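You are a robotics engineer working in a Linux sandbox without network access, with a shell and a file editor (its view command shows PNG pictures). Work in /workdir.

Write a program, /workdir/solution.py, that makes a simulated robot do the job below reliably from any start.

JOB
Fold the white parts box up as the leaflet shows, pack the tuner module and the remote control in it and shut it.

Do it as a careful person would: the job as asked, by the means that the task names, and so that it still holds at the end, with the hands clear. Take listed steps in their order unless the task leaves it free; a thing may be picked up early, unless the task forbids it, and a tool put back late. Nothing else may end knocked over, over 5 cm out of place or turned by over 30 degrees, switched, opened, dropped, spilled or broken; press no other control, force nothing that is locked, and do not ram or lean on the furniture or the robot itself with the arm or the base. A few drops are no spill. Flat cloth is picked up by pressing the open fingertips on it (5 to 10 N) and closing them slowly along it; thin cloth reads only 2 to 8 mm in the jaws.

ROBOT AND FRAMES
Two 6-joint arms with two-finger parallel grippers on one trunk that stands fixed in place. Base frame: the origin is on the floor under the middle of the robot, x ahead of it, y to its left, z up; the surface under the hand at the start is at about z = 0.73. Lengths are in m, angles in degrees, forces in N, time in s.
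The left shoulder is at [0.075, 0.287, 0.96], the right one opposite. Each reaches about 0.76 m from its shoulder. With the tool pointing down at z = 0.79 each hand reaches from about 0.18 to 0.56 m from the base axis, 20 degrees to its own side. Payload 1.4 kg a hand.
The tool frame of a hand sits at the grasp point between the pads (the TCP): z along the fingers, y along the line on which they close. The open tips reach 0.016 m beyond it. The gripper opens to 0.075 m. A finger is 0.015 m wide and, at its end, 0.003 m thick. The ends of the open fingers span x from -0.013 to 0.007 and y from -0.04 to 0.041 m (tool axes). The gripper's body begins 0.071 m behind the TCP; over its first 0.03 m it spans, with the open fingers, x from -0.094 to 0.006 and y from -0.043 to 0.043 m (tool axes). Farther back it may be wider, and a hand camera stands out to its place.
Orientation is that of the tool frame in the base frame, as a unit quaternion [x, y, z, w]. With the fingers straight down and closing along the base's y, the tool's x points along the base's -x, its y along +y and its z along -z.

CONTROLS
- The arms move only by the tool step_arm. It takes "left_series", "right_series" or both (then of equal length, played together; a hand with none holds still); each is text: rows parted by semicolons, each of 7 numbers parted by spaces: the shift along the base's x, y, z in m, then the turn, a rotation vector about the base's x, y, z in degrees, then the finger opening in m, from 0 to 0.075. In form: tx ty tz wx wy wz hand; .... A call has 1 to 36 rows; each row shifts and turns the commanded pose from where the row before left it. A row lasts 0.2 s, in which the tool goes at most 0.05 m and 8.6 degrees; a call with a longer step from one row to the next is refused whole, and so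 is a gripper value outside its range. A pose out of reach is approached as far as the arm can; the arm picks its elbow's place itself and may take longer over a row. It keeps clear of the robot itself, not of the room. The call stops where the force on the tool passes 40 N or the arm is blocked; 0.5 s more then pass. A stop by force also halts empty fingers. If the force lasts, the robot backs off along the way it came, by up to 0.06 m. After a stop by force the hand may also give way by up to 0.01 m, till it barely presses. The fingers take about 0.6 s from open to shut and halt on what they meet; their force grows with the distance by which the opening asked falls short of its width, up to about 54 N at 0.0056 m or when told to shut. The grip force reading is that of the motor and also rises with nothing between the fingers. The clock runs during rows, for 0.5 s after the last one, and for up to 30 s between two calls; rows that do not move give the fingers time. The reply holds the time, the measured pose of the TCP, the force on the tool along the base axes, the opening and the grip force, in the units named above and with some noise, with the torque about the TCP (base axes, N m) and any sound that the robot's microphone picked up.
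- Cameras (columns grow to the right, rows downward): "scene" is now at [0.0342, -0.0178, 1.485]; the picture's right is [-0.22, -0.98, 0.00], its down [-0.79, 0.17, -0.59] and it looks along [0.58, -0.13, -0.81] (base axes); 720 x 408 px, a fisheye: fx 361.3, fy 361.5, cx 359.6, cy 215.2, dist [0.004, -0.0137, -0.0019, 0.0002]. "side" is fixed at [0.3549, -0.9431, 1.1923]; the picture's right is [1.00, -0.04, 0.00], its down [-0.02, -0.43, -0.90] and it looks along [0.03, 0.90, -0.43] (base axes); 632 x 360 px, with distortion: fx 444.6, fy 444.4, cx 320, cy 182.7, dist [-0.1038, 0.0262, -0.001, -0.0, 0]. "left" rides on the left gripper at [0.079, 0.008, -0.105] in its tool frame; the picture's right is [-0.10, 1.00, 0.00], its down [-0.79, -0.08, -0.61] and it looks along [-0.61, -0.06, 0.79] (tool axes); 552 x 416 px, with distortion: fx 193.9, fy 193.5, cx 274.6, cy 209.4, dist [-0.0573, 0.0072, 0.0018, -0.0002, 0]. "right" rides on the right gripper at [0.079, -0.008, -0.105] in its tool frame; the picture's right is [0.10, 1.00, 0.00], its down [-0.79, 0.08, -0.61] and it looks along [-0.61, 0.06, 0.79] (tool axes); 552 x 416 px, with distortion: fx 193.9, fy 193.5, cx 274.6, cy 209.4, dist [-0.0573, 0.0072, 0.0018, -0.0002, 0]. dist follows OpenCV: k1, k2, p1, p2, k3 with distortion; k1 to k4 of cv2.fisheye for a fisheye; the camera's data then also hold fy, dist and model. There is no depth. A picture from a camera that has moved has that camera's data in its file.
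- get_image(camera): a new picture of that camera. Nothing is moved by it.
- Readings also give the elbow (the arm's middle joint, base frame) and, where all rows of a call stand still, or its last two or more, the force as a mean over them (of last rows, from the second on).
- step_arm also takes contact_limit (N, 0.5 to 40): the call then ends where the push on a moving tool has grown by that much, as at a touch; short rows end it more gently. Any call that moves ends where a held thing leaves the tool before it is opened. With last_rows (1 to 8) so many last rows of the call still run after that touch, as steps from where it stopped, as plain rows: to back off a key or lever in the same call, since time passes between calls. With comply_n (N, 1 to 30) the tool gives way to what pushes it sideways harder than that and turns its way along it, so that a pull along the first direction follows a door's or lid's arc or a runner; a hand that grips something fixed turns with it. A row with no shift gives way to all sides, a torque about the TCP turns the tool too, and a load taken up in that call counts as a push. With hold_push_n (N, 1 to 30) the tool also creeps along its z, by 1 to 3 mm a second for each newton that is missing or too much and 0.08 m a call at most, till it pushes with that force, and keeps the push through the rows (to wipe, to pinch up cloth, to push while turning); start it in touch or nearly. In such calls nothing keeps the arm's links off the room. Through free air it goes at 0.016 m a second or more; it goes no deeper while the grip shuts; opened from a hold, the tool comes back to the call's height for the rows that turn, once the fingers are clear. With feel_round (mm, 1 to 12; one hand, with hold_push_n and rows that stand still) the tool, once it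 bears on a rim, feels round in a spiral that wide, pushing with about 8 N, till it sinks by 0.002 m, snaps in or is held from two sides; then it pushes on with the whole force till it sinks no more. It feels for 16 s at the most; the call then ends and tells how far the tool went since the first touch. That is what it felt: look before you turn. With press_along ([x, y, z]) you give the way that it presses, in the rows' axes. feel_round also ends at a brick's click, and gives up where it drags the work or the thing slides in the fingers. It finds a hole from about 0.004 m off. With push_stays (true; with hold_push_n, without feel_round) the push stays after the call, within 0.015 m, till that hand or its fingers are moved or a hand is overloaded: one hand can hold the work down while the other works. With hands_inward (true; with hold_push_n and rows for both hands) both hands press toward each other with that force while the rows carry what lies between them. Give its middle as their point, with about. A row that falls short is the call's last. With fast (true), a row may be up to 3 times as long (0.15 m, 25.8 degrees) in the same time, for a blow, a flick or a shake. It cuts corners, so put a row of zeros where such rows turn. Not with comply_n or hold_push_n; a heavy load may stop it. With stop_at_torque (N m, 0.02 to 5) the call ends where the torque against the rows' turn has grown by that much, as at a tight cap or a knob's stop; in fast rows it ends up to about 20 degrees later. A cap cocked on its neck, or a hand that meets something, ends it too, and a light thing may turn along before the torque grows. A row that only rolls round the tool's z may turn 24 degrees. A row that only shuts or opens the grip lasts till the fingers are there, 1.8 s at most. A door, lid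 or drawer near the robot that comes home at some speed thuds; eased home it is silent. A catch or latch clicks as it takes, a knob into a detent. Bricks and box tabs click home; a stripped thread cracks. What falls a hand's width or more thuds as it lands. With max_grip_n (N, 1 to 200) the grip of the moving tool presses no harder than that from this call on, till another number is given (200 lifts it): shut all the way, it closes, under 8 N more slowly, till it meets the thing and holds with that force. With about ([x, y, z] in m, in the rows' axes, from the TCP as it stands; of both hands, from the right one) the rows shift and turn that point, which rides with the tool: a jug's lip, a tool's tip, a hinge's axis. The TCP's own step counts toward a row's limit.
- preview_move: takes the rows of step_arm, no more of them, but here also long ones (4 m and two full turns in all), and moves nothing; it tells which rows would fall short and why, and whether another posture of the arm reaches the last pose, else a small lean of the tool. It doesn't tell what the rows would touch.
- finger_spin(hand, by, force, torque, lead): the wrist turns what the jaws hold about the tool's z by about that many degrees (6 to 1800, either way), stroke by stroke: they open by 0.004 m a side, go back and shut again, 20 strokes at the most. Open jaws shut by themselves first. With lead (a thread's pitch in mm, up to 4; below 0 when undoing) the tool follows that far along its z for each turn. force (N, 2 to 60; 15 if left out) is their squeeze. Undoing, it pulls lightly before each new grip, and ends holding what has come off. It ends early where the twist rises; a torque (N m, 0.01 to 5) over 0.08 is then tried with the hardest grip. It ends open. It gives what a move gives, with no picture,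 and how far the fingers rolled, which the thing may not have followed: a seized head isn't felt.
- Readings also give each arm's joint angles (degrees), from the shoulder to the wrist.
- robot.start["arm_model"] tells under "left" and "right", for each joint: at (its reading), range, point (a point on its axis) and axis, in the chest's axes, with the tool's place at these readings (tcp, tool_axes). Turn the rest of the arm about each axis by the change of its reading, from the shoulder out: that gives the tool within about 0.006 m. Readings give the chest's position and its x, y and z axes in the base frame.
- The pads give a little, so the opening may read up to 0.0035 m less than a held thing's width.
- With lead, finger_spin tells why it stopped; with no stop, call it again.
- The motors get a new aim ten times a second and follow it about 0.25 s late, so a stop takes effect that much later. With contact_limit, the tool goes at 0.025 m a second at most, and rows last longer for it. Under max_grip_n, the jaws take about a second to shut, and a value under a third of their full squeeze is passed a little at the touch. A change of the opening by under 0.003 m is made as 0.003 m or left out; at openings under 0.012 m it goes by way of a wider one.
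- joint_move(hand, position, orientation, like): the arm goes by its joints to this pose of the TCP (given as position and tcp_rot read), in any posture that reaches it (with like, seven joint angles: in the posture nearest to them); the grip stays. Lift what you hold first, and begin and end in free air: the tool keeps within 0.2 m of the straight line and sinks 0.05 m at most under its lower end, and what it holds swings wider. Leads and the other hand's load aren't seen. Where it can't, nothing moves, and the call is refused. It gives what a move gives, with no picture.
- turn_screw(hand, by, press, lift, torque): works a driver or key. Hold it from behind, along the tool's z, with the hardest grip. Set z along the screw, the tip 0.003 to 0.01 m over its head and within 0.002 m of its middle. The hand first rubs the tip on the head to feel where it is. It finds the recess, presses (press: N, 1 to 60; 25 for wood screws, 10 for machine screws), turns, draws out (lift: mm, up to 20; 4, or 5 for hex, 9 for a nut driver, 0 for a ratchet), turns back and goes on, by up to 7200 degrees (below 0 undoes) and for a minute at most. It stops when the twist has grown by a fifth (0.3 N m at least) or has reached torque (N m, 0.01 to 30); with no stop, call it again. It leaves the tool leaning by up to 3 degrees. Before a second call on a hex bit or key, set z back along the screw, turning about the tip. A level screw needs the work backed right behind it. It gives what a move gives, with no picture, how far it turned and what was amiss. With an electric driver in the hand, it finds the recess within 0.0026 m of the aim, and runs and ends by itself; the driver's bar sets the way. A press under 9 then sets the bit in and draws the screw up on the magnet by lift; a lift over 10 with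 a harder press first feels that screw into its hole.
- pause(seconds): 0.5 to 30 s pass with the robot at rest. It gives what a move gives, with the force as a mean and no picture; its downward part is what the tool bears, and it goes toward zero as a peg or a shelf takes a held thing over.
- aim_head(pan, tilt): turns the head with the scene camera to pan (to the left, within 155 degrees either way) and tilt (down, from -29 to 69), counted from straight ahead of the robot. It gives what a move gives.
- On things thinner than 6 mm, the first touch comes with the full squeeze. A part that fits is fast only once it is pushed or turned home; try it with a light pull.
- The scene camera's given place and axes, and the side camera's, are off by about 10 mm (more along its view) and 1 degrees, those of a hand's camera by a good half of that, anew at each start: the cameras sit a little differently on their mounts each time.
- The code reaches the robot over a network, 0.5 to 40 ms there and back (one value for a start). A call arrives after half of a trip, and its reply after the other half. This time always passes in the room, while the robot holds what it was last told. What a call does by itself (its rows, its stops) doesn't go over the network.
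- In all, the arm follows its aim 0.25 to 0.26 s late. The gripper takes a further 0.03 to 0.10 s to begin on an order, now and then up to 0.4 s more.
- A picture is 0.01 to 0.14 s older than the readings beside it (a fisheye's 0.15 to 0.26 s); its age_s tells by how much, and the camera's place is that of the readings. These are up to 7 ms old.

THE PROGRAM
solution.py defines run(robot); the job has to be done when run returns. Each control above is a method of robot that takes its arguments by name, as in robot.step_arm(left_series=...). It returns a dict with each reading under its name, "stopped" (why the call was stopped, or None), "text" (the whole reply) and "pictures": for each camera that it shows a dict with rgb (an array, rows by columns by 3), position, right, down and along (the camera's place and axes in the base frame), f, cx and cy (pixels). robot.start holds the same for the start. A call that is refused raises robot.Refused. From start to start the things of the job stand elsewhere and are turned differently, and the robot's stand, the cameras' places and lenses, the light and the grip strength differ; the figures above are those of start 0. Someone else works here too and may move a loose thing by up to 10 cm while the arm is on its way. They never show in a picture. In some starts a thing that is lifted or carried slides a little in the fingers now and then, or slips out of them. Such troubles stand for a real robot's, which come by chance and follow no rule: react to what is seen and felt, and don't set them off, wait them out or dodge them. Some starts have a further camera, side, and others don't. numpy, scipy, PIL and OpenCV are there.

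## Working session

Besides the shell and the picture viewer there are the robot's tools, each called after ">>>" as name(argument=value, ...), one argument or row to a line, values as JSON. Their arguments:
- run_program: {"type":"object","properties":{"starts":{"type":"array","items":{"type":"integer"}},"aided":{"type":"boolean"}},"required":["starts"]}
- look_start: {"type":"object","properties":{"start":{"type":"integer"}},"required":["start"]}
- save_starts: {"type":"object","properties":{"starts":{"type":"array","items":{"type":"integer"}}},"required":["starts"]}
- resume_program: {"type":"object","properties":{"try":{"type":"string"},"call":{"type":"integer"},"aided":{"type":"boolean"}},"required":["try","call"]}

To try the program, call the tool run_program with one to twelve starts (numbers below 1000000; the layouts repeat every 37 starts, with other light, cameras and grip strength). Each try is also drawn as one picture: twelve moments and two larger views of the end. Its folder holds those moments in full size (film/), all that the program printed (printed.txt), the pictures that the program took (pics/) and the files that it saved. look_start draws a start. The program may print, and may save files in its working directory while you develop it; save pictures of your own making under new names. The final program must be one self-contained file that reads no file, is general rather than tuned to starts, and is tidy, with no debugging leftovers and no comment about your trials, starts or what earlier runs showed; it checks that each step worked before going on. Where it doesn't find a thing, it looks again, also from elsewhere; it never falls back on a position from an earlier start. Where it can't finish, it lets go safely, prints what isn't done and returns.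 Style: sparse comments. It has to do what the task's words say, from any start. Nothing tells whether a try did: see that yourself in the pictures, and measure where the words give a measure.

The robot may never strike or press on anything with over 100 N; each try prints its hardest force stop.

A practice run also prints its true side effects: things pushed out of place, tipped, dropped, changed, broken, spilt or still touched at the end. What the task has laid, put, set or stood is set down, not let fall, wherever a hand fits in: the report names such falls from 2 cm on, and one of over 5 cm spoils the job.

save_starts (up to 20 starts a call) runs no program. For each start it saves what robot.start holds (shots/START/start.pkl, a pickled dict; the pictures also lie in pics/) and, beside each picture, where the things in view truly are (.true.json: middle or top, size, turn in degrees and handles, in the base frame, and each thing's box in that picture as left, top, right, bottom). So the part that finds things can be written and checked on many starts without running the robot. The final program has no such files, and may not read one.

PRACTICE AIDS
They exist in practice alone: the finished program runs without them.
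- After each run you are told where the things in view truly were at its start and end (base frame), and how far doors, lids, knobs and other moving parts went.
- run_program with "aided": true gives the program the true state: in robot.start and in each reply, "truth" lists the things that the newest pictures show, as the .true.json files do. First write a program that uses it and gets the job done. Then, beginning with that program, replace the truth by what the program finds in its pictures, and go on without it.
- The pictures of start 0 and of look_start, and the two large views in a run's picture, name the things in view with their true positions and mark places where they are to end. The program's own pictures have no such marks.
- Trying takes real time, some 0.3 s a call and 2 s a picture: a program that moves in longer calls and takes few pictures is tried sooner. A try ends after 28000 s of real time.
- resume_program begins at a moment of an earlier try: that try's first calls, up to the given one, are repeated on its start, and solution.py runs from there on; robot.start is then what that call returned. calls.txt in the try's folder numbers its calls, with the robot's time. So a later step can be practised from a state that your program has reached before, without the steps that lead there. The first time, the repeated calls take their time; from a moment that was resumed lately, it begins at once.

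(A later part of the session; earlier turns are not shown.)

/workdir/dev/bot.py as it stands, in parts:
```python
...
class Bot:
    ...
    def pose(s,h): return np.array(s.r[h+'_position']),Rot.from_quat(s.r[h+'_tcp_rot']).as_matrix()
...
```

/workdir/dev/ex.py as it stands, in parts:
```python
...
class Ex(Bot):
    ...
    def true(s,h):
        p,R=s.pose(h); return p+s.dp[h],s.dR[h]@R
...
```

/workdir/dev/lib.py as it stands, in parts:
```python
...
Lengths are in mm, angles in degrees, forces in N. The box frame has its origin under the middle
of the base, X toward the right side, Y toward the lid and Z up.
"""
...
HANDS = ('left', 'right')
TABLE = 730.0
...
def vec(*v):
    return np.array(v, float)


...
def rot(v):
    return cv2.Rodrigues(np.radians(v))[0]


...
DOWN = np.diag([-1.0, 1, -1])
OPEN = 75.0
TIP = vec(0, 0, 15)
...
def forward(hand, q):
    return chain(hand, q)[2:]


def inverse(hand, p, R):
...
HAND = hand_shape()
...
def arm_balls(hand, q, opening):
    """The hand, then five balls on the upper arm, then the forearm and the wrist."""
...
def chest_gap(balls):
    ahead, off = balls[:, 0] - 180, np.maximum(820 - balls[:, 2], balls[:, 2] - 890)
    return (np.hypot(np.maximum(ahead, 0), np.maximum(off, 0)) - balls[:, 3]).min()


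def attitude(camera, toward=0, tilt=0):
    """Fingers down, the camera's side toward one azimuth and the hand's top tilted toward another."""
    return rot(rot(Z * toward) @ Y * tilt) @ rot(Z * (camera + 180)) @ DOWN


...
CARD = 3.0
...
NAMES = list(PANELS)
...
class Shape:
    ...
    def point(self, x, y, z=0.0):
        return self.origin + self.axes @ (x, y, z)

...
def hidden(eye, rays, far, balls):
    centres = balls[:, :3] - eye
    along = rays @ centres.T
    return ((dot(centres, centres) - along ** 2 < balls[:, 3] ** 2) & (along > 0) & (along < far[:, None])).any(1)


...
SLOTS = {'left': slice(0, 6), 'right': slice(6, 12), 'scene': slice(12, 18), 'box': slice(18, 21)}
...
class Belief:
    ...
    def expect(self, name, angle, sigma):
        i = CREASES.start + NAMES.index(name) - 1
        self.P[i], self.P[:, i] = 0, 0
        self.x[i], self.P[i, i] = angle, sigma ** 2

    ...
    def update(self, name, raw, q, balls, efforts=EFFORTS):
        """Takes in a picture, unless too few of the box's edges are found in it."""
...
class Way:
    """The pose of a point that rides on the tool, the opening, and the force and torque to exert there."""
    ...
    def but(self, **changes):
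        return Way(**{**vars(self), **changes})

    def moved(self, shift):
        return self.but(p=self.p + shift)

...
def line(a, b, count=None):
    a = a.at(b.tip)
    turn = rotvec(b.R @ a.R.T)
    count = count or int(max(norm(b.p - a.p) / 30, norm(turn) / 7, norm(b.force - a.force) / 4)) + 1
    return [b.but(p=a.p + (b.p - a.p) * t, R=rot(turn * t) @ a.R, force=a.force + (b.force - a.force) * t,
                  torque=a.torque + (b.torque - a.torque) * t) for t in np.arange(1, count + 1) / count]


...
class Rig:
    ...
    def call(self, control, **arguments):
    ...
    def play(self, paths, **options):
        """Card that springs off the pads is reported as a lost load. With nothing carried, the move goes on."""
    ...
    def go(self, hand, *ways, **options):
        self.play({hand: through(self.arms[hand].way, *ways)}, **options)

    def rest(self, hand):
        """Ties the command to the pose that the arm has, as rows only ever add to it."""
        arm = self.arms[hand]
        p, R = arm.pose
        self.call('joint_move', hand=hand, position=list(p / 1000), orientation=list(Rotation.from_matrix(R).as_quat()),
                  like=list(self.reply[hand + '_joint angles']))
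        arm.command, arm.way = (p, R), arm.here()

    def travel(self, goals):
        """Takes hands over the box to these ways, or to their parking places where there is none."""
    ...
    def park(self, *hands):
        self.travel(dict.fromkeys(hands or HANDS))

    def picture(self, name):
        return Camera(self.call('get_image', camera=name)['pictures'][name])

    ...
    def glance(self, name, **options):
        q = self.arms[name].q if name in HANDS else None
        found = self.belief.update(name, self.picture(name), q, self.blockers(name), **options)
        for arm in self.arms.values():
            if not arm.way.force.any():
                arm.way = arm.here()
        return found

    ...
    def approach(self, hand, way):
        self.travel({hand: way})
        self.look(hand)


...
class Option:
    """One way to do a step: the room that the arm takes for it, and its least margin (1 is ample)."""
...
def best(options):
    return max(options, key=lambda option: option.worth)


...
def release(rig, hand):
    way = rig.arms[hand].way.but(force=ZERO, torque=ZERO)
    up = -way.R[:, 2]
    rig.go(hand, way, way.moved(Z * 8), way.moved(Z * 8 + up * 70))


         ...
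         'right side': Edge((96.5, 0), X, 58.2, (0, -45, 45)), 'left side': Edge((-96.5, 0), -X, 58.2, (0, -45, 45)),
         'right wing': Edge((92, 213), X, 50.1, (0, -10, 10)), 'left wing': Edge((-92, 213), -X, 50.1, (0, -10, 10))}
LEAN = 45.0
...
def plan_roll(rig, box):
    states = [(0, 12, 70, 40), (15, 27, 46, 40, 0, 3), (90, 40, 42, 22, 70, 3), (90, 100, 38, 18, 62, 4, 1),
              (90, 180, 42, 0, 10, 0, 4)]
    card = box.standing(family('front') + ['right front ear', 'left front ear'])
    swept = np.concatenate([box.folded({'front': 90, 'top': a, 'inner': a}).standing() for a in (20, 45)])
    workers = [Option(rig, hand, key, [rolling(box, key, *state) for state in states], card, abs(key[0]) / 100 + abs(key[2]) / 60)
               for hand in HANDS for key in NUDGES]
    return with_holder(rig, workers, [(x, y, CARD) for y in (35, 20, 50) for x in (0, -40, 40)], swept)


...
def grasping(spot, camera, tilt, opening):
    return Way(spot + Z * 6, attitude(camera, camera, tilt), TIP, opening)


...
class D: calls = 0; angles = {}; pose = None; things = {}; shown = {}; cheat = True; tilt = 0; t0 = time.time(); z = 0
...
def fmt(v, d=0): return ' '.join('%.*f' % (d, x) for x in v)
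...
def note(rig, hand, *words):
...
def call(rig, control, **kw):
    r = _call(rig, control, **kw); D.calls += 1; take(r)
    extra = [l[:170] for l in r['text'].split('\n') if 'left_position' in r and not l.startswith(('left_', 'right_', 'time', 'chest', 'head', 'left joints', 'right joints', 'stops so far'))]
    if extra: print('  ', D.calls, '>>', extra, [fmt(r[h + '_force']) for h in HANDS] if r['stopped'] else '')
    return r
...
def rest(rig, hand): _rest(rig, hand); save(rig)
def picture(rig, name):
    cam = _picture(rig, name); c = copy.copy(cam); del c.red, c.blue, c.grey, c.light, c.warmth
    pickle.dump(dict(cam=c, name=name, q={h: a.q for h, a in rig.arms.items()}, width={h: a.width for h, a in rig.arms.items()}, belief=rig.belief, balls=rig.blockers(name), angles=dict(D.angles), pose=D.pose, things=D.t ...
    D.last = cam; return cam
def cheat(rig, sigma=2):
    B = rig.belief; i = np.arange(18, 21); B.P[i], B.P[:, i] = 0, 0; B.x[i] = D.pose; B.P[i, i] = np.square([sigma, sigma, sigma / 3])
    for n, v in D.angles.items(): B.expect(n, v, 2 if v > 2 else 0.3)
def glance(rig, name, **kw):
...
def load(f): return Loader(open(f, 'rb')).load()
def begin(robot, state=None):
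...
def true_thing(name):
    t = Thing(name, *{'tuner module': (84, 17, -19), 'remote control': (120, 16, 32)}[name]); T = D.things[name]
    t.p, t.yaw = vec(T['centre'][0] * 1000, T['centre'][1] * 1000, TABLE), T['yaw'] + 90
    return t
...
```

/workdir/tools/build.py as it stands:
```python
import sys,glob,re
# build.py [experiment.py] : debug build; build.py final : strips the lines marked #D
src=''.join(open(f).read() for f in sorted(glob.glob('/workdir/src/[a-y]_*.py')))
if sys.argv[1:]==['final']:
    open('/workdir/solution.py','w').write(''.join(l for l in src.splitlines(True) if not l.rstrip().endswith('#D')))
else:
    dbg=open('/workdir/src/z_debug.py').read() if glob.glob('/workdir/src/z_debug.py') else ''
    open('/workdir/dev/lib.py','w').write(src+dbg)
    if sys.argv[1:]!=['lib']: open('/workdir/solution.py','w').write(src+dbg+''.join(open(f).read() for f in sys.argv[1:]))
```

View /workdir/shots/0/pics/000_scene.png

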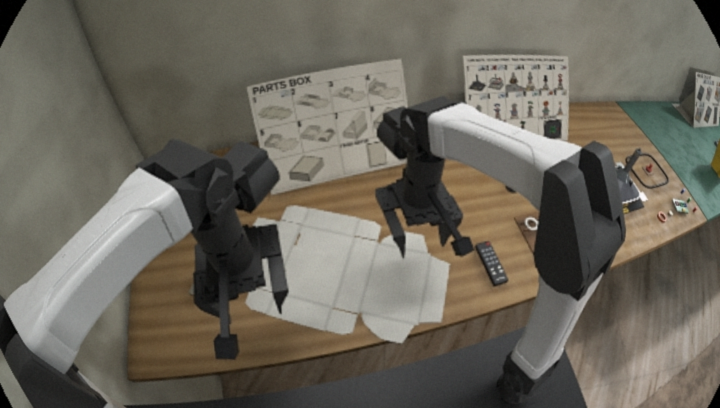

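```bash
cd /workdir; grep -n -i "slide\|drag\|shove" -r dev/*.py | grep -v "^dev/lib.py" | head -20; ls runs; grep -l -i "slid\|drag" runs/*/printed.txt runs/*/log.txt 2>/dev/null; cat dev/flatfit.py | head -60
```

```text
003_start3
004_start3
005_start21
006_start21
007_start21
008_start21
009_start31
010_start2
011_start13
011_start15
012_start15
013_start15
014_start2
015_start2
016_start2
017_start2
018_start2
019_start15
020_start15
021_start0
022_start0
023_start0
024_start7
025_start7
026_start7
027_start7
028_start7
029_start7
030_start7
031_start7
032_start17
032_start26
032_start27
032_start7
033_start7
034_start7
035_start7
036_start7
037_start7
038_start7
039_start7
040_start7
041_start7
042_start7
043_start7
044_start7
045_start7
046_start7
047_start7
048_start7
049_start7
050_start7
051_start7
052_start7
053_start7
054_start7
055_start7
056_start7
057_start7
058_start7
059_start7
from bot import *
from model import *
import cv2
from scipy.ndimage import map_coordinates
def samples(P):
    o=outline(P); return np.array([a for a,b,c in o]),np.array([b for a,b,c in o])
p0,n0=samples(PANELS)
FREE=~np.any([inside(v[3],p0+n0*0.007) for v in PANELS.values()],0)
def feat(rgb):
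    f=cv2.GaussianBlur(rgb.astype(np.float32),(0,0),0.7)
    return f
def sil(p,n,eye):
    q=p.copy(); q[:,2]=np.where(((eye-p)*n).sum(1)>0,0,T); return q
def measure(c,f,p,n,rng):
    """c: camera in the box frame"""
    q=sil(p,n,c.p); u=c.proj(q); t=c.proj(q+np.cross([0,0,1],n)*1e-3)-u; o=c.proj(q+n*1e-3)-u
    t/=np.linalg.norm(t,axis=1)[:,None]+1e-9; m=np.c_[t[:,1],-t[:,0]]; m*=np.sign((m*o).sum(1))[:,None]
    s=np.arange(-rng-3,rng+3.01,0.5); xy=u[:,None]+m[:,None]*s[None,:,None]
    h,w=f.shape[:2]; ok=(xy[...,0].min(1)>0)&(xy[...,0].max(1)<w-1)&(xy[...,1].min(1)>0)&(xy[...,1].max(1)<h-1)&((q-c.p)@c.R[:,2]>0.02)
    V=np.stack([map_coordinates(f[...,k],[xy[...,1],xy[...,0]],order=1) for k in range(3)],-1)
    chroma=(V[...,0]-V[...,2])/(V[...,0]+V[...,2]+10); B=V[...,2]
    gB=(B[:,:-2]-B[:,2:])[:,5:-5]
    a=np.stack([V[:,:-12],V[:,12:]]); ch=np.stack([chroma[:,:-12],chroma[:,12:]])
    good=(ch[1]-ch[0]>0.08)&(a[0,...,2]>a[1,...,2]*1.2)
    sc=np.where(good,gB,0); i=sc.argmax(1); r=np.arange(len(p)); ok&=(sc[r,i]>2)&(i>0)&(i<sc.shape[1]-1); i=np.clip(i,1,sc.shape[1]-2)
    y0,y1,y2=gB[r,i-1],gB[r,i],gB[r,i+1]; off=0.28+s[6:-6][i]+0.5*np.clip(0.5*(y0-y2)/np.minimum(y0-2*y1+y2,-1e-6),-1,1)
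    return ok,u+m*off[:,None],m
import copy
def moved(c,x):
    d=copy.copy(c); d.p=c.p+x[:3]; d.R=rm(x[3:6])@c.R
    if len(x)>6: d.fx=c.fx*(1+x[6]); d.fy=c.fy*(1+x[6])
    return d
from scipy.optimize import least_squares
def fit(c,rngs=(25,18,12,8,5,3,2,2),focal=False):
    f=feat(c.rgb); p,n=p0[FREE],n0[FREE]; x=np.zeros(7 if focal else 6); c0=c
    for rng in rngs:
        ok,tgt,m=measure(c,f,p,n,rng); q=sil(p,n,c.p)[ok]
        sg=np.array([.02]*3+[4]*3+[0.03])[:len(x)]
        res=lambda x:np.r_[((moved(c0,x).proj(q)-tgt[ok])*m[ok]).sum(1),x/sg*0.5]
        r=least_squares(res,x,loss='cauchy',f_scale=max(0.4,rng/5),x_scale=sg); x=r.x; c=moved(c0,x)
    e=r.fun[:-len(x)]
    return c,x,ok,tgt,m,e
def tobox(c,cen,yaw):
    d=copy.copy(c); d.p=(c.p-[cen[0],cen[1],0.73])@Rz(yaw); d.R=Rz(yaw).T@c.R; return d
```

```bash
cd /workdir; python - <<'E'
import pickle,numpy as np,cv2
ims=[]
for s in (4,8,10,12,18,23,27,31,34,36,26,28):
    d=pickle.load(open(f'shots/{s}/start.pkl','rb'))
    im=d['pictures']['side']['rgb'][:,:,::-1].copy()
    cv2.putText(im,str(s),(5,25),0,0.8,(0,0,255),2)
    ims.append(cv2.resize(im,(474,270),interpolation=cv2.INTER_AREA))
cv2.imwrite('view/m.png',np.vstack([np.hstack(ims[i:i+3]) for i in range(0,len(ims),3)]))
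E
```

```text
(no output)
```

View /workdir/view/m.png

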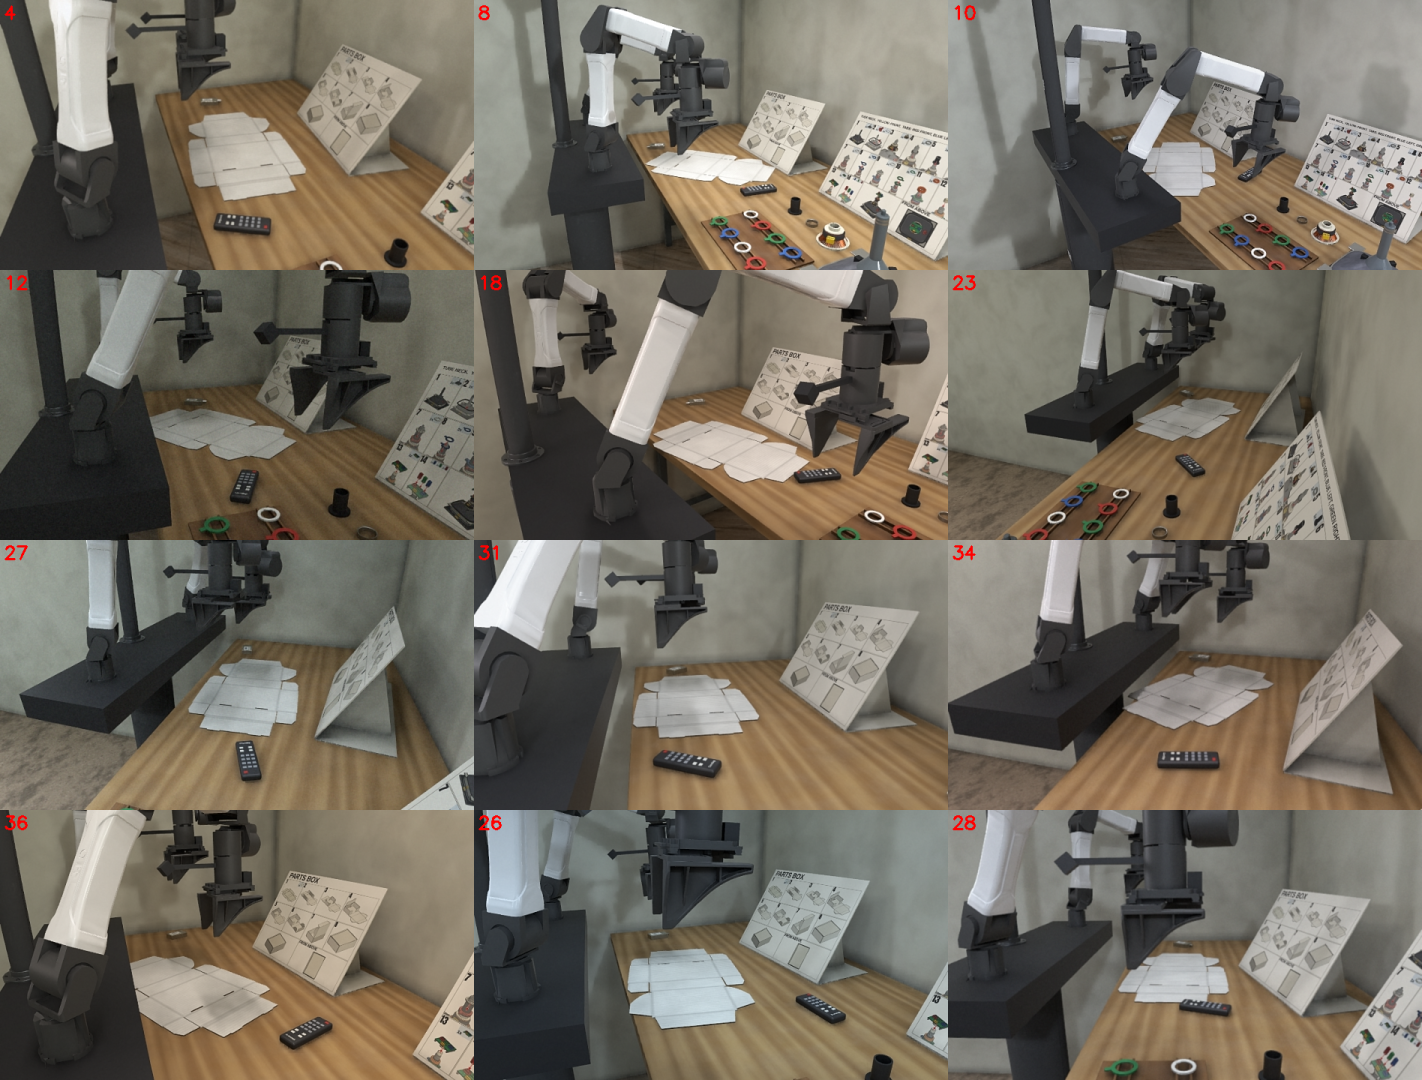

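```bash
cd /workdir; python tools/build.py lib; cat > /tmp/t.py <<'E'
import sys; sys.path.insert(0,'/workdir/dev')
from lib import *
import time
eye=vec(34,0,1485)
G=np.array([(x,y,TABLE+10) for x in range(200,720,20) for y in range(200,640,20)],float)
rays=G-eye; far=norm(rays,axis=1); rays/=far[:,None]
for p,tilt in [((300,340,940),0),((220,320,1000),0),((200,330,1000),0),((230,340,1040),0),((180,400,980),0),((150,420,960),0),((260,330,1080),-25),((240,330,1060),-20),((200,330,1020),-15)]:
    R=attitude(180,180,-tilt) if tilt else DOWN
    q=inverse('left',vec(*p),R)
    if q is None: print(p,None); continue
    b=arm_balls('left',q,75); h=hidden(eye,rays,far,b)
    print(p,tilt,q,'hidden %.2f'%h.mean(),'min y hidden',G[h,1].min() if h.any() else None,'max y',(b[:,1]+b[:,3]).max(),'minx',(b[:,0]-b[:,3]).min(),'chest',chest_gap(b[:len(HAND)]))
rig = Rig.__new__(Rig); a, d = load('/workdir/runs/055_start7/st/422.pkl'); vars(rig).update(a)
for hand in HANDS: rig.belief.x[SLOTS[hand]]=0
A={}
def T(n,f,*a):
    t=time.time(); r=f(rig,rig.box,*a); m=r.margin if isinstance(r,Option) else r[0]; print(n,a,'%.2f  %.1fs'%(m,time.time()-t))
def S(**k):
    for n,v in k.items(): rig.belief.expect(n.replace('_',' '),v,1)
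for n in NAMES[1:]: rig.belief.expect(n,0,1)
T('fold',plan_fold,'right side'); S(right_side=60); T('press',plan_press,'right side'); S(right_side=87,left_side=87)
T('ear',plan_ear,'right front ear'); S(right_front_ear=87,left_front_ear=87,right_back_ear=100,left_back_ear=100)
T('fold',plan_fold,'top'); S(top=8,inner=8); T('roll',plan_roll); S(front=90,top=82,inner=98)
T('fold',plan_fold,'right wing'); S(right_wing=60); T('press',plan_press,'right wing'); S(right_wing=100,left_wing=100)
T('fold',plan_fold,'flap'); S(flap=43); T('lift',plan_lift); S(back=16,lid=15); T('raise',plan_raise); S(back=46,lid=21); T('lid',plan_lid)
E
python /tmp/t.py
```

```text
(300, 340, 940) 0 [ -8.    4.  109.7  66.3  90.   -8. ] hidden 0.23 min y hidden 400.0 max y 400.90000000000003 minx 43.85101174789901 chest 120.27791436936819
(220, 320, 1000) 0 [ -5.6 -14.5 112.7  81.8  90.   -5.6] hidden 0.18 min y hidden 420.0 max y 380.9 minx -27.858801784662262 chest 102.04244433244645
(200, 330, 1000) 0 [ -9.3 -18.6 115.6  83.   90.   -9.3] hidden 0.15 min y hidden 440.0 max y 390.9 minx -45.21656500312615 chest 96.62305898749031
(230, 340, 1040) 0 [-10.6 -10.3 100.2  90.1  90.  -10.6] hidden 0.10 min y hidden 500.0 max y 400.9 minx -8.766600843567119 chest 143.05441169852742
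(180, 400, 980) 0 [-31.4 -17.6 119.5  78.2  90.  -31.4] hidden 0.06 min y hidden 520.0 max y 475.4013048499966 minx -33.24154927348013 chest 75.0
(150, 420, 960) 0 [-41.8 -20.5 125.9  74.6  90.  -41.8] hidden 0.05 min y hidden 540.0 max y 505.3641466137883 minx -35.8263524963362 chest 55.0
(260, 330, 1080) -25 [-10.  -23.1 100.2  78.3  85.8  -9.1] hidden 0.06 min y hidden 520.0 max y 390.8999999999999 minx -64.48887389358316 chest 193.40626438914185
(240, 330, 1060) -20 [-10.3 -24.4 104.7  80.   86.5  -9.7] hidden 0.08 min y hidden 500.0 max y 390.8999999999999 minx -69.65723034545798 chest 166.59869947042523
(200, 330, 1020) -15 [-12.1 -31.1 117.   79.4  86.9 -11.7] hidden 0.11 min y hidden 460.0 max y 390.9 minx -95.58357669072818 chest 116.68335654555658
fold ('right side',) 0.74  0.1s
press ('right side',) 1.00  1.2s
ear ('right front ear',) 1.00  0.5s
fold ('top',) 1.10  0.0s
roll () 0.97  0.6s
fold ('right wing',) 0.66  0.1s
press ('right wing',) 0.96  1.0s
fold ('flap',) 1.20  0.1s
lift () 0.37  0.7s
raise () 0.14  0.6s
lid () 1.00  0.1s
```

```bash
cd /workdir; cat > /tmp/map.py <<'E'
import sys; sys.path.insert(0,'/workdir/dev')
from lib import *
rig = Rig.__new__(Rig); a, d = load('/workdir/runs/055_start7/st/422.pkl'); vars(rig).update(a)
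for hand in HANDS: rig.belief.x[SLOTS[hand]]=0
def margins(x,y,yaw):
    rig.belief.x[18:21]=x,y,yaw; rig.belief.table=(150,x+200); out=[]
    def T(f,*a):
        r=f(rig,rig.box,*a); out.append(r.margin if isinstance(r,Option) else r[0])
    def S(n,v): rig.belief.expect(n,v,1)
    for n in NAMES[1:]: S(n,0)
    for n in('right side','left side'): T(plan_fold,n); S(n,60); T(plan_press,n); S(n,87)
    for n in('right front ear','left front ear','right back ear','left back ear'): T(plan_ear,n); S(n,90)
    T(plan_fold,'top'); S('top',8); S('inner',8); T(plan_roll); S('front',90); S('top',82); S('inner',98)
    for n in('right wing','left wing'): T(plan_fold,n); S(n,60); T(plan_press,n); S(n,100)
    T(plan_fold,'flap'); S('flap',43); T(plan_lift); S('back',16); S('lid',15); T(plan_raise); S('back',46); S('lid',21); T(plan_lid)
    return out
for x in map(int,sys.argv[1].split(',')):
  for y in (-40,20,80,140,200):
    for yaw in (150,165,180,195):
        print(x,y,yaw,' '.join('%4.1f'%max(m,-1) for m in margins(x,y,yaw)),flush=True)
E
export OMP_NUM_THREADS=1; (python /tmp/map.py 350,390 > /tmp/map1.txt 2>&1 &) ; (python /tmp/map.py 430,470 > /tmp/map2.txt 2>&1 &)
cat > /tmp/g.py <<'E'
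import sys; sys.path.insert(0,'/workdir/dev')
from lib import *
import json
rig = Rig.__new__(Rig); a, d = load('/workdir/runs/055_start7/st/422.pkl'); vars(rig).update(a)
for hand in HANDS: rig.belief.x[SLOTS[hand]]=0
rig.belief.table=(150,900)
for s in range(37):
    T={}
    for c in ('scene','left','right','side'):
        for t in json.load(open(f'shots/{s}/pics/000_{c}.true.json'))['things']: T.setdefault(t['name'],t)
    line_=[]
    for n,hand,L in (('tuner module','left',84),('remote control','right',120)):
        p=vec(*T[n]['centre'][:2],0.73)*1000; yaw=T[n]['yaw']+90
        def m(tilts,twists,offs):
            o=best([Option(rig,hand,(take,tilt,tw,off),[grasping(p+Z*z+rot(Z*(yaw+take))@X*off,yaw+take+tw,tilt,OPEN) for z in (0,50)],[],abs(tilt-20)/100+abs(tw)/60+off/100) for take in (0,180) for tilt in tilts for tw in twists for off in offs]); return '%.1f %s'%(o.margin,o.key)
        a=m((20,5,35,-10,-25),(0,),(0,))
        if float(a.split()[0])<0.6: line_.append('%s d%.0f %s || %s'%(n[:5],np.hypot(p[0]-60,abs(p[1])-300),a,m((20,5,35,45,-10,-25),(0,-20,20,-35,35),(0,L/2-15))))
    if line_: print(s,line_)
E
python /tmp/g.py
```

```text
18 ['tuner d642 -3.1 (0, -25, 0, 0) || 1.2 (180, 45, 0, 27.0)']
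26 ['remot d577 -9.0 (0, 20, 0, 0) || 1.1 (0, 35, 35, 0)']
```

```bash
cd /workdir; cat > exp/e.py <<'E'
def run(robot):
    rig = begin(robot); D.cheat = False
    rig.travel({hand: Way(*forward(hand, vec(-10, -23, 100, 78, 86, -9))) for hand in HANDS})
    for pan in (0, 35, -35):
        rig.call('aim_head', pan=pan, tilt=55); rig.call('pause', seconds=0.5); rig.picture('scene')
    rig.call('aim_head', pan=0, tilt=55)
    rig.park(); cheat(rig); rig.belief.table = (150, 900)
    for hand in HANDS: rig.rest(hand); rig.glance(hand)
    for n, hand in (('tuner module', 'left'), ('remote control', 'right')):
        t = true_thing(n)
        o = best([Option(rig, hand, (take, tilt, tw), [grasping(t.p + Z * z, t.yaw + take + tw, tilt, OPEN) for z in (25, 70)], [], abs(tilt - 20) / 100 + abs(tw) / 60)
                  for take in (0, 180) for tilt in (20, 5, 35, 45, -10, -25) for tw in (0, -20, 20, -35, 35)])
        note(rig, None, n, o.key, o.margin)
        if o.margin < 0: continue
        take, tilt, tw = o.key; g = grasping(t.p, t.yaw + take + tw, tilt, OPEN)
        rig.travel({hand: g.moved(Z * 80)}); rig.rest(hand); rig.picture(hand)
        rig.go(hand, g.moved(Z * 35)); rig.picture(hand); rig.go(hand, g.moved(Z * 80))
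    rig.park()
    box = rig.box; hand = 'left' if box.origin[1] > 0 else 'right'
    for opening, push, shift in ((60, 10, vec(0, 40, 0)), (0, 10, vec(0, -40, 0))):
        def way(): return Way(rig.box.point(0, 0, CARD), attitude(180, 180, 10), TIP, opening)
        rig.approach(hand, way().moved(Z * 60)); w = way(); p0 = D.pose.copy()
        rig.go(hand, w.moved(Z * 6), w.moved(Z * 2), w, w.but(force=-Z * push))
        f = w.but(force=-Z * push + shift / 40 * push * 0.4)
        rig.play({hand: line(rig.arms[hand].way, f, 4) + line(f, f.moved(shift), 10)})
        note(rig, hand, 'dragged', opening, fmt(D.pose - p0))
        release(rig, hand); rig.picture('scene'); note(rig, hand, 'released', fmt(D.pose - p0)); cheat(rig)
E
python tools/build.py exp/e.py
```

```text
(no output)
```

>>> run_program(
  starts=[37,41,47,49,55,60,63,64,68,71,73,50],
  aided=true,
)

```text
start 37: the program ran to its end; ended at 46 s after 43 calls; force stops 0; side effects: none; picture: runs/060_start37/film.png
truly, at the start (base frame, m): white parts box middle [0.469, -0.008, 0.731], turned 152.0 degrees; tuner module middle [0.459, 0.279, 0.738], turned -118.0 degrees; white parts box inside top [0.468, -0.009, 0.733], turned 152.0 degrees; remote control middle [0.363, -0.421, 0.738], turned -89.0 degrees; white parts box right side middle [0.357, 0.05, 0.731], turned to -0.0 degrees (shut 90.0, open 0.0); white parts box right lid wing middle [0.275, -0.132, 0.731], turned to 0.0 degrees (shut 90.0, open 0.0); white parts box right back ear middle [0.312, -0.036, 0.731], turned to 0.0 degrees (shut 90.0, open 0.0); white parts box lid middle [0.378, -0.182, 0.731], turned to 0.0 degrees (shut 90.0, open 0.0); white parts box lid flap middle [0.336, -0.262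, 0.731], turned to -0.0 degrees (shut 90.0, open 0.0); white parts box right front ear middle [0.403, 0.137, 0.731], turned to -0.0 degrees (shut 90.0, open 0.0); white parts box back wall middle [0.422, -0.097, 0.731], turned to -0.0 degrees (shut 90.0, open 0.0); white parts box left lid wing middle [0.477, -0.237, 0.731], turned to 0.0 degrees (shut 90.0, open 0.0); white parts box front wall middle [0.515, 0.082, 0.731], turned to -0.0 degrees (shut 90.0, open 0.0); white parts box left back ear middle [0.535, -0.152, 0.731], turned to 0.0 degrees (shut 90.0, open 0.0); white parts box wall top middle [0.53, 0.11, 0.731], turned to -0.0 degrees (shut 90.0, open 0.0); white parts box inner wall middle [0.545, 0.139, 0.731], turned to -0.0 degrees (shut 90.0, open 0.0)
truly, at the end (base frame, m): white parts box middle [0.47, -0.004, 0.731], turned 152.0 degrees; tuner module middle [0.459, 0.279, 0.738], turned -118.0 degrees; white parts box inside top [0.469, -0.005, 0.733], turned 152.0 degrees; remote control middle [0.363, -0.421, 0.738], turned -89.0 degrees; white parts box back wall middle [0.423, -0.093, 0.732], turned to 0.0 degrees (shut 90.0, open 0.0); white parts box right side middle [0.358, 0.054, 0.732], turned to 0.2 degrees (shut 90.0, open 0.0); white parts box front wall middle [0.516, 0.086, 0.732], turned to -0.0 degrees (shut 90.0, open 0.0); white parts box left side middle [0.581, -0.062, 0.732], turned to 0.2 degrees (shut 90.0, open 0.0); white parts box right back ear middle [0.313, -0.032, 0.732], turned to 0.2 degrees (shut 90.0, open 0.0); white parts box left back ear middle [0.536, -0.148, 0.732], turned to 0.2 degrees (shut 90.0, open 0.0); white parts box wall top middle [0.531, 0.114, 0.731], turned to 0.0 degrees (shut 90.0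, open 0.0); white parts box right front ear middle [0.403, 0.141, 0.732], turned to 0.0 degrees (shut 90.0, open 0.0); white parts box lid middle [0.379, -0.178, 0.732], turned to -0.0 degrees (shut 90.0, open 0.0); white parts box left front ear middle [0.626, 0.025, 0.732], turned to 0.0 degrees (shut 90.0, open 0.0); white parts box inner wall middle [0.546, 0.143, 0.732], turned to 0.0 degrees (shut 90.0, open 0.0); white parts box right lid wing middle [0.276, -0.128, 0.732], turned to 0.1 degrees (shut 90.0, open 0.0)
truly, parts that move: white parts box right side turns from 90 (shut) to 0 (open) degrees: -0 at the start, -0 to 0.2 on the way, 0.2 at the end; white parts box right lid wing turns from 90 (shut) to 0 (open) degrees: 0 at the start, 0 to 0.1 on the way, 0.1 at the end; white parts box right back ear turns from 90 (shut) to 0 (open) degrees: 0 at the start, 0 to 0.2 on the way, 0.2 at the end; white parts box lid turns from 90 (shut) to 0 (open) degrees: 0 at the start, 0 to 0 on the way, -0 at the end; white parts box lid flap turns from 90 (shut) to 0 (open) degrees: -0 at the start, -0 to -0 on the way, -0 at the end; white parts box right front ear turns from 90 (shut) to 0 (open) degrees: -0 at the start, -0 to -0 on the way, 0 at the end; white parts box back wall turns from 90 (shut) to 0 (open) degrees: -0 at the start, -0 to -0 on the way, 0 at the end; white parts box left lid wing turns from 90 (shut) to 0 (open) degrees: 0 at the start, 0 to 0 on the way, 0 at the end

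start 41: the program ran to its end; ended at 48 s after 43 calls; force stops 0; side effects: none; picture: runs/060_start41/film.png
truly, at the start (base frame, m): white parts box middle [0.436, 0.011, 0.731], turned -7.0 degrees; tuner module middle [0.457, 0.448, 0.738], turned 76.0 degrees; white parts box inside top [0.436, 0.013, 0.733], turned -7.0 degrees; remote control middle [0.334, -0.262, 0.738], turned -118.0 degrees; white parts box left back ear middle [0.324, 0.124, 0.731], turned to 0.0 degrees (shut 90.0, open 0.0); white parts box left lid wing middle [0.348, 0.223, 0.731], turned to 0.0 degrees (shut 90.0, open 0.0); white parts box left front ear middle [0.299, -0.07, 0.731], turned to -0.0 degrees (shut 90.0, open 0.0); white parts box left side middle [0.311, 0.027, 0.731], turned to 0.0 degrees (shut 90.0, open 0.0); white parts box back wall middle [0.449, 0.111, 0.731], turned to -0.0 degrees (shut 90.0, open 0.0); white parts box lid middle [0.461, 0.206, 0.731], turned to -0.0 degrees (shut 90.0, open 0.0); white parts box front wall middle [0.423, -0.089, 0.731], turned to -0.0 degrees (shut 90.0, open 0.0); white parts box wall top middle [0.419, -0.121, 0.731], turned to -0.0 degrees (shut 90.0, open 0.0); white parts box inner wall middle [0.415, -0.153, 0.731], turned to -0.0 degrees (shut 90.0, open 0.0); white parts box lid flap middle [0.472, 0.296, 0.731], turned to -0.0 degrees (shut 90.0, open 0.0); white parts box right lid wing middle [0.574, 0.195, 0.731], turned to 0.0 degrees (shut 90.0, open 0.0); white parts box right back ear middle [0.573, 0.092, 0.731], turned to 0.0 degrees (shut 90.0, open 0.0)
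truly, at the end (base frame, m): white parts box middle [0.436, 0.014, 0.731], turned -7.0 degrees; tuner module middle [0.457, 0.448, 0.738], turned 76.0 degrees; white parts box inside top [0.436, 0.016, 0.733], turned -7.0 degrees; remote control middle [0.334, -0.262, 0.738], turned -118.0 degrees; white parts box front wall middle [0.424, -0.086, 0.732], turned to 0.0 degrees (shut 90.0, open 0.0); white parts box wall top middle [0.42, -0.118, 0.732], turned to 0.0 degrees (shut 90.0, open 0.0); white parts box left side middle [0.311, 0.029, 0.732], turned to 0.1 degrees (shut 90.0, open 0.0); white parts box back wall middle [0.447, 0.114, 0.731], turned to 0.0 degrees (shut 90.0, open 0.0); white parts box left front ear middle [0.3, -0.068, 0.732], turned to 0.0 degrees (shut 90.0, open 0.0); white parts box right side middle [0.56, -0.001, 0.732], turned to 0.1 degrees (shut 90.0, open 0.0); white parts box inner wall middle [0.416, -0.15, 0.732], turned to 0.0 degrees (shut 90.0, open 0.0); white parts box right front ear middle [0.549, -0.098, 0.732], turned to 0.0 degrees (shut 90.0, open 0.0); white parts box left back ear middle [0.322, 0.125, 0.732], turned to 0.2 degrees (shut 90.0, open 0.0); white parts box right back ear middle [0.572, 0.096, 0.732], turned to 0.1 degrees (shut 90.0, open 0.0); green magnet ring middle [0.338, -0.436, 0.745], turned -78.0 degrees; white parts box lid middle [0.458, 0.209, 0.732], turned to -0.0 degrees (shut 90.0, open 0.0)
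truly, parts that move: white parts box left back ear turns from 90 (shut) to 0 (open) degrees: 0 at the start, 0 to 0.2 on the way, 0.2 at the end; white parts box left lid wing turns from 90 (shut) to 0 (open) degrees: 0 at the start, 0 to 0 on the way, 0 at the end; white parts box left front ear turns from 90 (shut) to 0 (open) degrees: -0 at the start, -0 to -0 on the way, 0 at the end; white parts box left side turns from 90 (shut) to 0 (open) degrees: 0 at the start, 0 to 0.1 on the way, 0.1 at the end; white parts box back wall turns from 90 (shut) to 0 (open) degrees: -0 at the start, -0 to -0 on the way, 0 at the end; white parts box lid turns from 90 (shut) to 0 (open) degrees: -0 at the start, -0 to -0 on the way, -0 at the end; white parts box front wall turns from 90 (shut) to 0 (open) degrees: -0 at the start, -0 to -0 on the way, 0 at the end; white parts box wall top turns from 90 (shut) to 0 (open) degrees: -0 at the start, -0 to -0 on the way, 0 at the end

start 47: the program ran to its end; ended at 47 s after 43 calls; force stops 0; side effects: none; picture: runs/060_start47/film.png
truly, at the start (base frame, m): white parts box middle [0.457, 0.035, 0.731], turned 146.0 degrees; tuner module middle [0.327, 0.401, 0.738], turned 84.0 degrees; white parts box inside top [0.456, 0.033, 0.733], turned 146.0 degrees; remote control middle [0.605, -0.259, 0.738], turned -77.0 degrees; spacer ring middle [0.388, -0.485, 0.745], turned -90.0 degrees; green magnet ring middle [0.288, -0.486, 0.745], turned -78.0 degrees; red magnet ring middle [0.383, -0.55, 0.745], turned -105.0 degrees; blue magnet ring middle [0.288, -0.552, 0.745], turned -78.0 degrees; white parts box right front ear middle [0.408, 0.186, 0.731], turned to -0.0 degrees (shut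 90.0, open 0.0); white parts box right side middle [0.353, 0.105, 0.731], turned to -0.0 degrees (shut 90.0, open 0.0); ring board middle [0.338, -0.585, 0.737], turned -90.0 degrees; green magnet ring middle [0.383, -0.618, 0.745], turned -105.0 degrees; spacer ring middle [0.293, -0.619, 0.745], turned -90.0 degrees; white parts box right back ear middle [0.298, 0.024, 0.731], turned to 0.0 degrees (shut 90.0, open 0.0); magnet carrier middle [0.528, -0.5, 0.751], turned -90.0 degrees; white parts box front wall middle [0.514, 0.118, 0.731], turned to -0.0 degrees (shut 90.0, open 0.0)
truly, at the end (base frame, m): white parts box middle [0.46, 0.036, 0.732], turned 146.0 degrees; white parts box inside top [0.459, 0.035, 0.733], turned 146.0 degrees; remote control middle [0.605, -0.259, 0.738], turned -77.0 degrees; white parts box back wall middle [0.403, -0.047, 0.732], turned to -0.0 degrees (shut 90.0, open 0.0); white parts box right side middle [0.356, 0.107, 0.732], turned to 0.2 degrees (shut 90.0, open 0.0); white parts box front wall middle [0.517, 0.119, 0.732], turned to 0.0 degrees (shut 90.0, open 0.0); white parts box left side middle [0.564, -0.035, 0.732], turned to 0.2 degrees (shut 90.0, open 0.0); white parts box right back ear middle [0.301, 0.026, 0.732], turned to 0.2 degrees (shut 90.0, open 0.0); white parts box wall top middle [0.535, 0.146, 0.732], turned to 0.0 degrees (shut 90.0, open 0.0); white parts box left back ear middle [0.509, -0.115, 0.732], turned to 0.2 degrees (shut 90.0, open 0.0); white parts box right front ear middle [0.411, 0.187, 0.732], turned to 0.0 degrees (shut 90.0, open 0.0); white parts box left front ear middle [0.619, 0.046, 0.732], turned to 0.0 degrees (shut 90.0, open 0.0); white parts box lid middle [0.35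, -0.126, 0.732], turned to 0.0 degrees (shut 90.0, open 0.0); white parts box inner wall middle [0.553, 0.172, 0.732], turned to 0.0 degrees (shut 90.0, open 0.0); white parts box right lid wing middle [0.254, -0.065, 0.732], turned to 0.1 degrees (shut 90.0, open 0.0); white parts box left lid wing middle [0.442, -0.193, 0.732], turned to 0.1 degrees (shut 90.0, open 0.0)
truly, parts that move: white parts box right front ear turns from 90 (shut) to 0 (open) degrees: -0 at the start, -0 to -0 on the way, 0 at the end; white parts box right side turns from 90 (shut) to 0 (open) degrees: -0 at the start, -0 to 0.2 on the way, 0.2 at the end; white parts box right back ear turns from 90 (shut) to 0 (open) degrees: 0 at the start, 0 to 0.2 on the way, 0.2 at the end; white parts box front wall turns from 90 (shut) to 0 (open) degrees: -0 at the start, -0 to -0 on the way, 0 at the end; white parts box lid flap turns from 90 (shut) to 0 (open) degrees: -0 at the start, -0 to -0 on the way, -0 at the end; white parts box lid turns from 90 (shut) to 0 (open) degrees: -0 at the start, -0 to -0 on the way, 0 at the end; white parts box left lid wing turns from 90 (shut) to 0 (open) degrees: 0 at the start, 0 to 0.1 on the way, 0.1 at the end; white parts box right lid wing turns from 90 (shut) to 0 (open) degrees: 0 at the start, 0 to 0.1 on the way, 0.1 at the end

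start 49: the program ran to its end; ended at 47 s after 43 calls; force stops 0; side effects: none; picture: runs/060_start49/film.png
truly, at the start (base frame, m): white parts box middle [0.331, 0.153, 0.731], turned -146.0 degrees; tuner module middle [0.378, 0.418, 0.738], turned 68.0 degrees; white parts box inside top [0.332, 0.151, 0.733], turned -146.0 degrees; remote control middle [0.339, -0.262, 0.738], turned -31.0 degrees; white parts box right back ear middle [0.282, 0.001, 0.731], turned to 0.0 degrees (shut 90.0, open 0.0); white parts box right lid wing middle [0.349, -0.076, 0.731], turned to 0.0 degrees (shut 90.0, open 0.0); white parts box right side middle [0.227, 0.082, 0.731], turned to -0.0 degrees (shut 90.0, open 0.0); white parts box back wall middle [0.388, 0.069, 0.731], turned to -0.0 degrees (shut 90.0, open 0.0); white parts box lid middle [0.442, -0.01, 0.731], turned to -0.0 degrees (shut 90.0, open 0.0); white parts box right front ear middle [0.172, 0.163, 0.731], turned to -0.0 degrees (shut 90.0, open 0.0); white parts box lid flap middle [0.493, -0.085, 0.731], turned to -0.0 degrees (shut 90.0, open 0.0); white parts box front wall middle [0.274, 0.236, 0.731], turned to -0.0 degrees (shut 90.0, open 0.0); white parts box inner wall middle [0.238, 0.289, 0.731], turned to -0.0 degrees (shut 90.0, open 0.0); white parts box left back ear middle [0.49, 0.143, 0.731], turned to 0.0 degrees (shut 90.0, open 0.0); white parts box left lid wing middle [0.537, 0.052, 0.731], turned to 0.0 degrees (shut 90.0, open 0.0); white parts box wall top middle [0.256, 0.263, 0.731], turned to -0.0 degrees (shut 90.0, open 0.0)
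truly, at the end (base frame, m): white parts box middle [0.333, 0.165, 0.731], turned -146.0 degrees; tuner module middle [0.378, 0.418, 0.738], turned 68.0 degrees; white parts box inside top [0.334, 0.163, 0.733], turned -146.0 degrees; remote control middle [0.339, -0.262, 0.738], turned -31.0 degrees; white parts box back wall middle [0.389, 0.081, 0.732], turned to 0.0 degrees (shut 90.0, open 0.0); white parts box right side middle [0.228, 0.094, 0.732], turned to 0.2 degrees (shut 90.0, open 0.0); white parts box front wall middle [0.276, 0.248, 0.732], turned to 0.1 degrees (shut 90.0, open 0.0); white parts box right back ear middle [0.283, 0.013, 0.732], turned to 0.2 degrees (shut 90.0, open 0.0); white parts box wall top middle [0.258, 0.275, 0.732], turned to 0.0 degrees (shut 90.0, open 0.0); white parts box left side middle [0.437, 0.235, 0.732], turned to 0.2 degrees (shut 90.0, open 0.0); white parts box right front ear middle [0.174, 0.175, 0.732], turned to 0.0 degrees (shut 90.0, open 0.0); white parts box left back ear middle [0.491, 0.154, 0.732], turned to 0.1 degrees (shut 90.0, open 0.0); white parts box inner wall middle [0.24, 0.301, 0.732], turned to -0.0 degrees (shut 90.0, open 0.0); spacer ring middle [0.338, -0.385, 0.745], turned -90.0 degrees; white parts box left front ear middle [0.382, 0.316, 0.732], turned to 0.0 degrees (shut 90.0, open 0.0); green magnet ring middle [0.238, -0.386, 0.745], turned -78.0 degrees
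truly, parts that move: white parts box right back ear turns from 90 (shut) to 0 (open) degrees: 0 at the start, 0 to 0.2 on the way, 0.2 at the end; white parts box right lid wing turns from 90 (shut) to 0 (open) degrees: 0 at the start, 0 to 0 on the way, 0 at the end; white parts box right side turns from 90 (shut) to 0 (open) degrees: -0 at the start, -0 to 0.2 on the way, 0.2 at the end; white parts box back wall turns from 90 (shut) to 0 (open) degrees: -0 at the start, -0 to -0 on the way, 0 at the end; white parts box lid turns from 90 (shut) to 0 (open) degrees: -0 at the start, -0 to -0 on the way, -0 at the end; white parts box right front ear turns from 90 (shut) to 0 (open) degrees: -0 at the start, -0 to -0 on the way, 0 at the end; white parts box lid flap turns from 90 (shut) to 0 (open) degrees: -0 at the start, -0 to -0 on the way, -0 at the end; white parts box front wall turns from 90 (shut) to 0 (open) degrees: -0 at the start, -0 to 0.1 on the way, 0.1 at the end

start 55: the program ran to its end; ended at 48 s after 43 calls; force stops 0; side effects: none; picture: runs/060_start55/film.png
truly, at the start (base frame, m): white parts box middle [0.503, 0.069, 0.731], turned -166.0 degrees; tuner module middle [0.682, 0.457, 0.738], turned -112.0 degrees; white parts box inside top [0.503, 0.067, 0.733], turned -166.0 degrees; remote control middle [0.593, -0.29, 0.738], turned 64.0 degrees; green magnet ring middle [0.438, -0.486, 0.745], turned -78.0 degrees; blue magnet ring middle [0.438, -0.552, 0.745], turned -78.0 degrees; spacer ring middle [0.443, -0.619, 0.745], turned -90.0 degrees; ring board middle [0.488, -0.585, 0.737], turned -90.0 degrees; spacer ring middle [0.538, -0.485, 0.745], turned -90.0 degrees; red magnet ring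 middle [0.533, -0.55, 0.745], turned -105.0 degrees; red magnet ring middle [0.438, -0.686, 0.745], turned -78.0 degrees; green magnet ring middle [0.533, -0.618, 0.745], turned -105.0 degrees; blue magnet ring middle [0.533, -0.684, 0.745], turned -105.0 degrees; magnet carrier middle [0.678, -0.5, 0.751], turned -90.0 degrees; yoke clamp middle [0.678, -0.58, 0.734], turned -90.0 degrees; white parts box inner wall middle [0.464, 0.229, 0.731], turned to -0.0 degrees (shut 90.0, open 0.0)
truly, at the end (base frame, m): white parts box middle [0.503, 0.069, 0.731], turned -166.0 degrees; tuner module middle [0.682, 0.457, 0.738], turned -112.0 degrees; white parts box inside top [0.503, 0.067, 0.733], turned -166.0 degrees; remote control middle [0.593, -0.29, 0.738], turned 64.0 degrees; white parts box back wall middle [0.527, -0.029, 0.732], turned to 0.0 degrees (shut 90.0, open 0.0); white parts box right side middle [0.381, 0.038, 0.732], turned to 0.2 degrees (shut 90.0, open 0.0); white parts box front wall middle [0.478, 0.166, 0.732], turned to 0.0 degrees (shut 90.0, open 0.0); white parts box right back ear middle [0.404, -0.056, 0.732], turned to 0.1 degrees (shut 90.0, open 0.0); white parts box left side middle [0.625, 0.099, 0.732], turned to 0.2 degrees (shut 90.0, open 0.0); white parts box wall top middle [0.471, 0.198, 0.732], turned to 0.0 degrees (shut 90.0, open 0.0); white parts box right front ear middle [0.357, 0.133, 0.732], turned to 0.0 degrees (shut 90.0, open 0.0); white parts box left back ear middle [0.648, 0.004, 0.732], turned to 0.2 degrees (shut 90.0, open 0.0); white parts box inner wall middle [0.463, 0.229, 0.732], turned to 0.0 degrees (shut 90.0, open 0.0); white parts box left front ear middle [0.601, 0.194, 0.732], turned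 to 0.0 degrees (shut 90.0, open 0.0); white parts box lid middle [0.55, -0.122, 0.732], turned to -0.0 degrees (shut 90.0, open 0.0); white parts box right lid wing middle [0.44, -0.152, 0.732], turned to 0.0 degrees (shut 90.0, open 0.0)
truly, parts that move: white parts box inner wall turns from 90 (shut) to 0 (open) degrees: -0 at the start, -0 to -0 on the way, 0 at the end; white parts box right front ear turns from 90 (shut) to 0 (open) degrees: -0 at the start, -0 to -0 on the way, 0 at the end; white parts box wall top turns from 90 (shut) to 0 (open) degrees: -0 at the start, -0 to -0 on the way, 0 at the end; white parts box right lid wing turns from 90 (shut) to 0 (open) degrees: 0 at the start, 0 to 0 on the way, 0 at the end; white parts box front wall turns from 90 (shut) to 0 (open) degrees: -0 at the start, -0 to -0 on the way, 0 at the end; white parts box lid flap turns from 90 (shut) to 0 (open) degrees: -0 at the start, -0 to -0 on the way, -0 at the end; white parts box right back ear turns from 90 (shut) to 0 (open) degrees: 0 at the start, 0 to 0.1 on the way, 0.1 at the end; white parts box left front ear turns from 90 (shut) to 0 (open) degrees: -0 at the start, -0 to -0 on the way, 0 at the end

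start 60: the program ran to its end; ended at 46 s after 43 calls; force stops 0; side effects: none; picture: runs/060_start60/film.png
truly, at the start (base frame, m): white parts box middle [0.325, -0.008, 0.731], turned -18.0 degrees; tuner module middle [0.242, 0.325, 0.738], turned 53.0 degrees; white parts box inside top [0.325, -0.007, 0.733], turned -18.0 degrees; remote control middle [0.457, -0.375, 0.738], turned 44.0 degrees; white parts box right front ear middle [0.413, -0.14, 0.731], turned to -0.0 degrees (shut 90.0, open 0.0); white parts box wall top middle [0.283, -0.135, 0.731], turned to -0.0 degrees (shut 90.0, open 0.0); white parts box inner wall middle [0.273, -0.165, 0.731], turned to -0.0 degrees (shut 90.0, open 0.0); white parts box front wall middle [0.293, -0.104, 0.731], turned to -0.0 degrees (shut 90.0, open 0.0); white parts box right side middle [0.444, -0.048, 0.731], turned to -0.0 degrees (shut 90.0, open 0.0); white parts box left back ear middle [0.236, 0.124, 0.731], turned to 0.0 degrees (shut 90.0, open 0.0); white parts box left side middle [0.205, 0.031, 0.731], turned to 0.0 degrees (shut 90.0, open 0.0); white parts box left front ear middle [0.175, -0.062, 0.731], turned to -0.0 degrees (shut 90.0, open 0.0); white parts box back wall middle [0.356, 0.087, 0.731], turned to -0.0 degrees (shut 90.0, open 0.0); white parts box left lid wing middle [0.279, 0.217, 0.731], turned to 0.0 degrees (shut 90.0, open 0.0); white parts box lid middle [0.386, 0.178, 0.731], turned to -0.0 degrees (shut 90.0, open 0.0); white parts box right back ear middle [0.474, 0.045, 0.731], turned to 0.0 degrees (shut 90.0, open 0.0)
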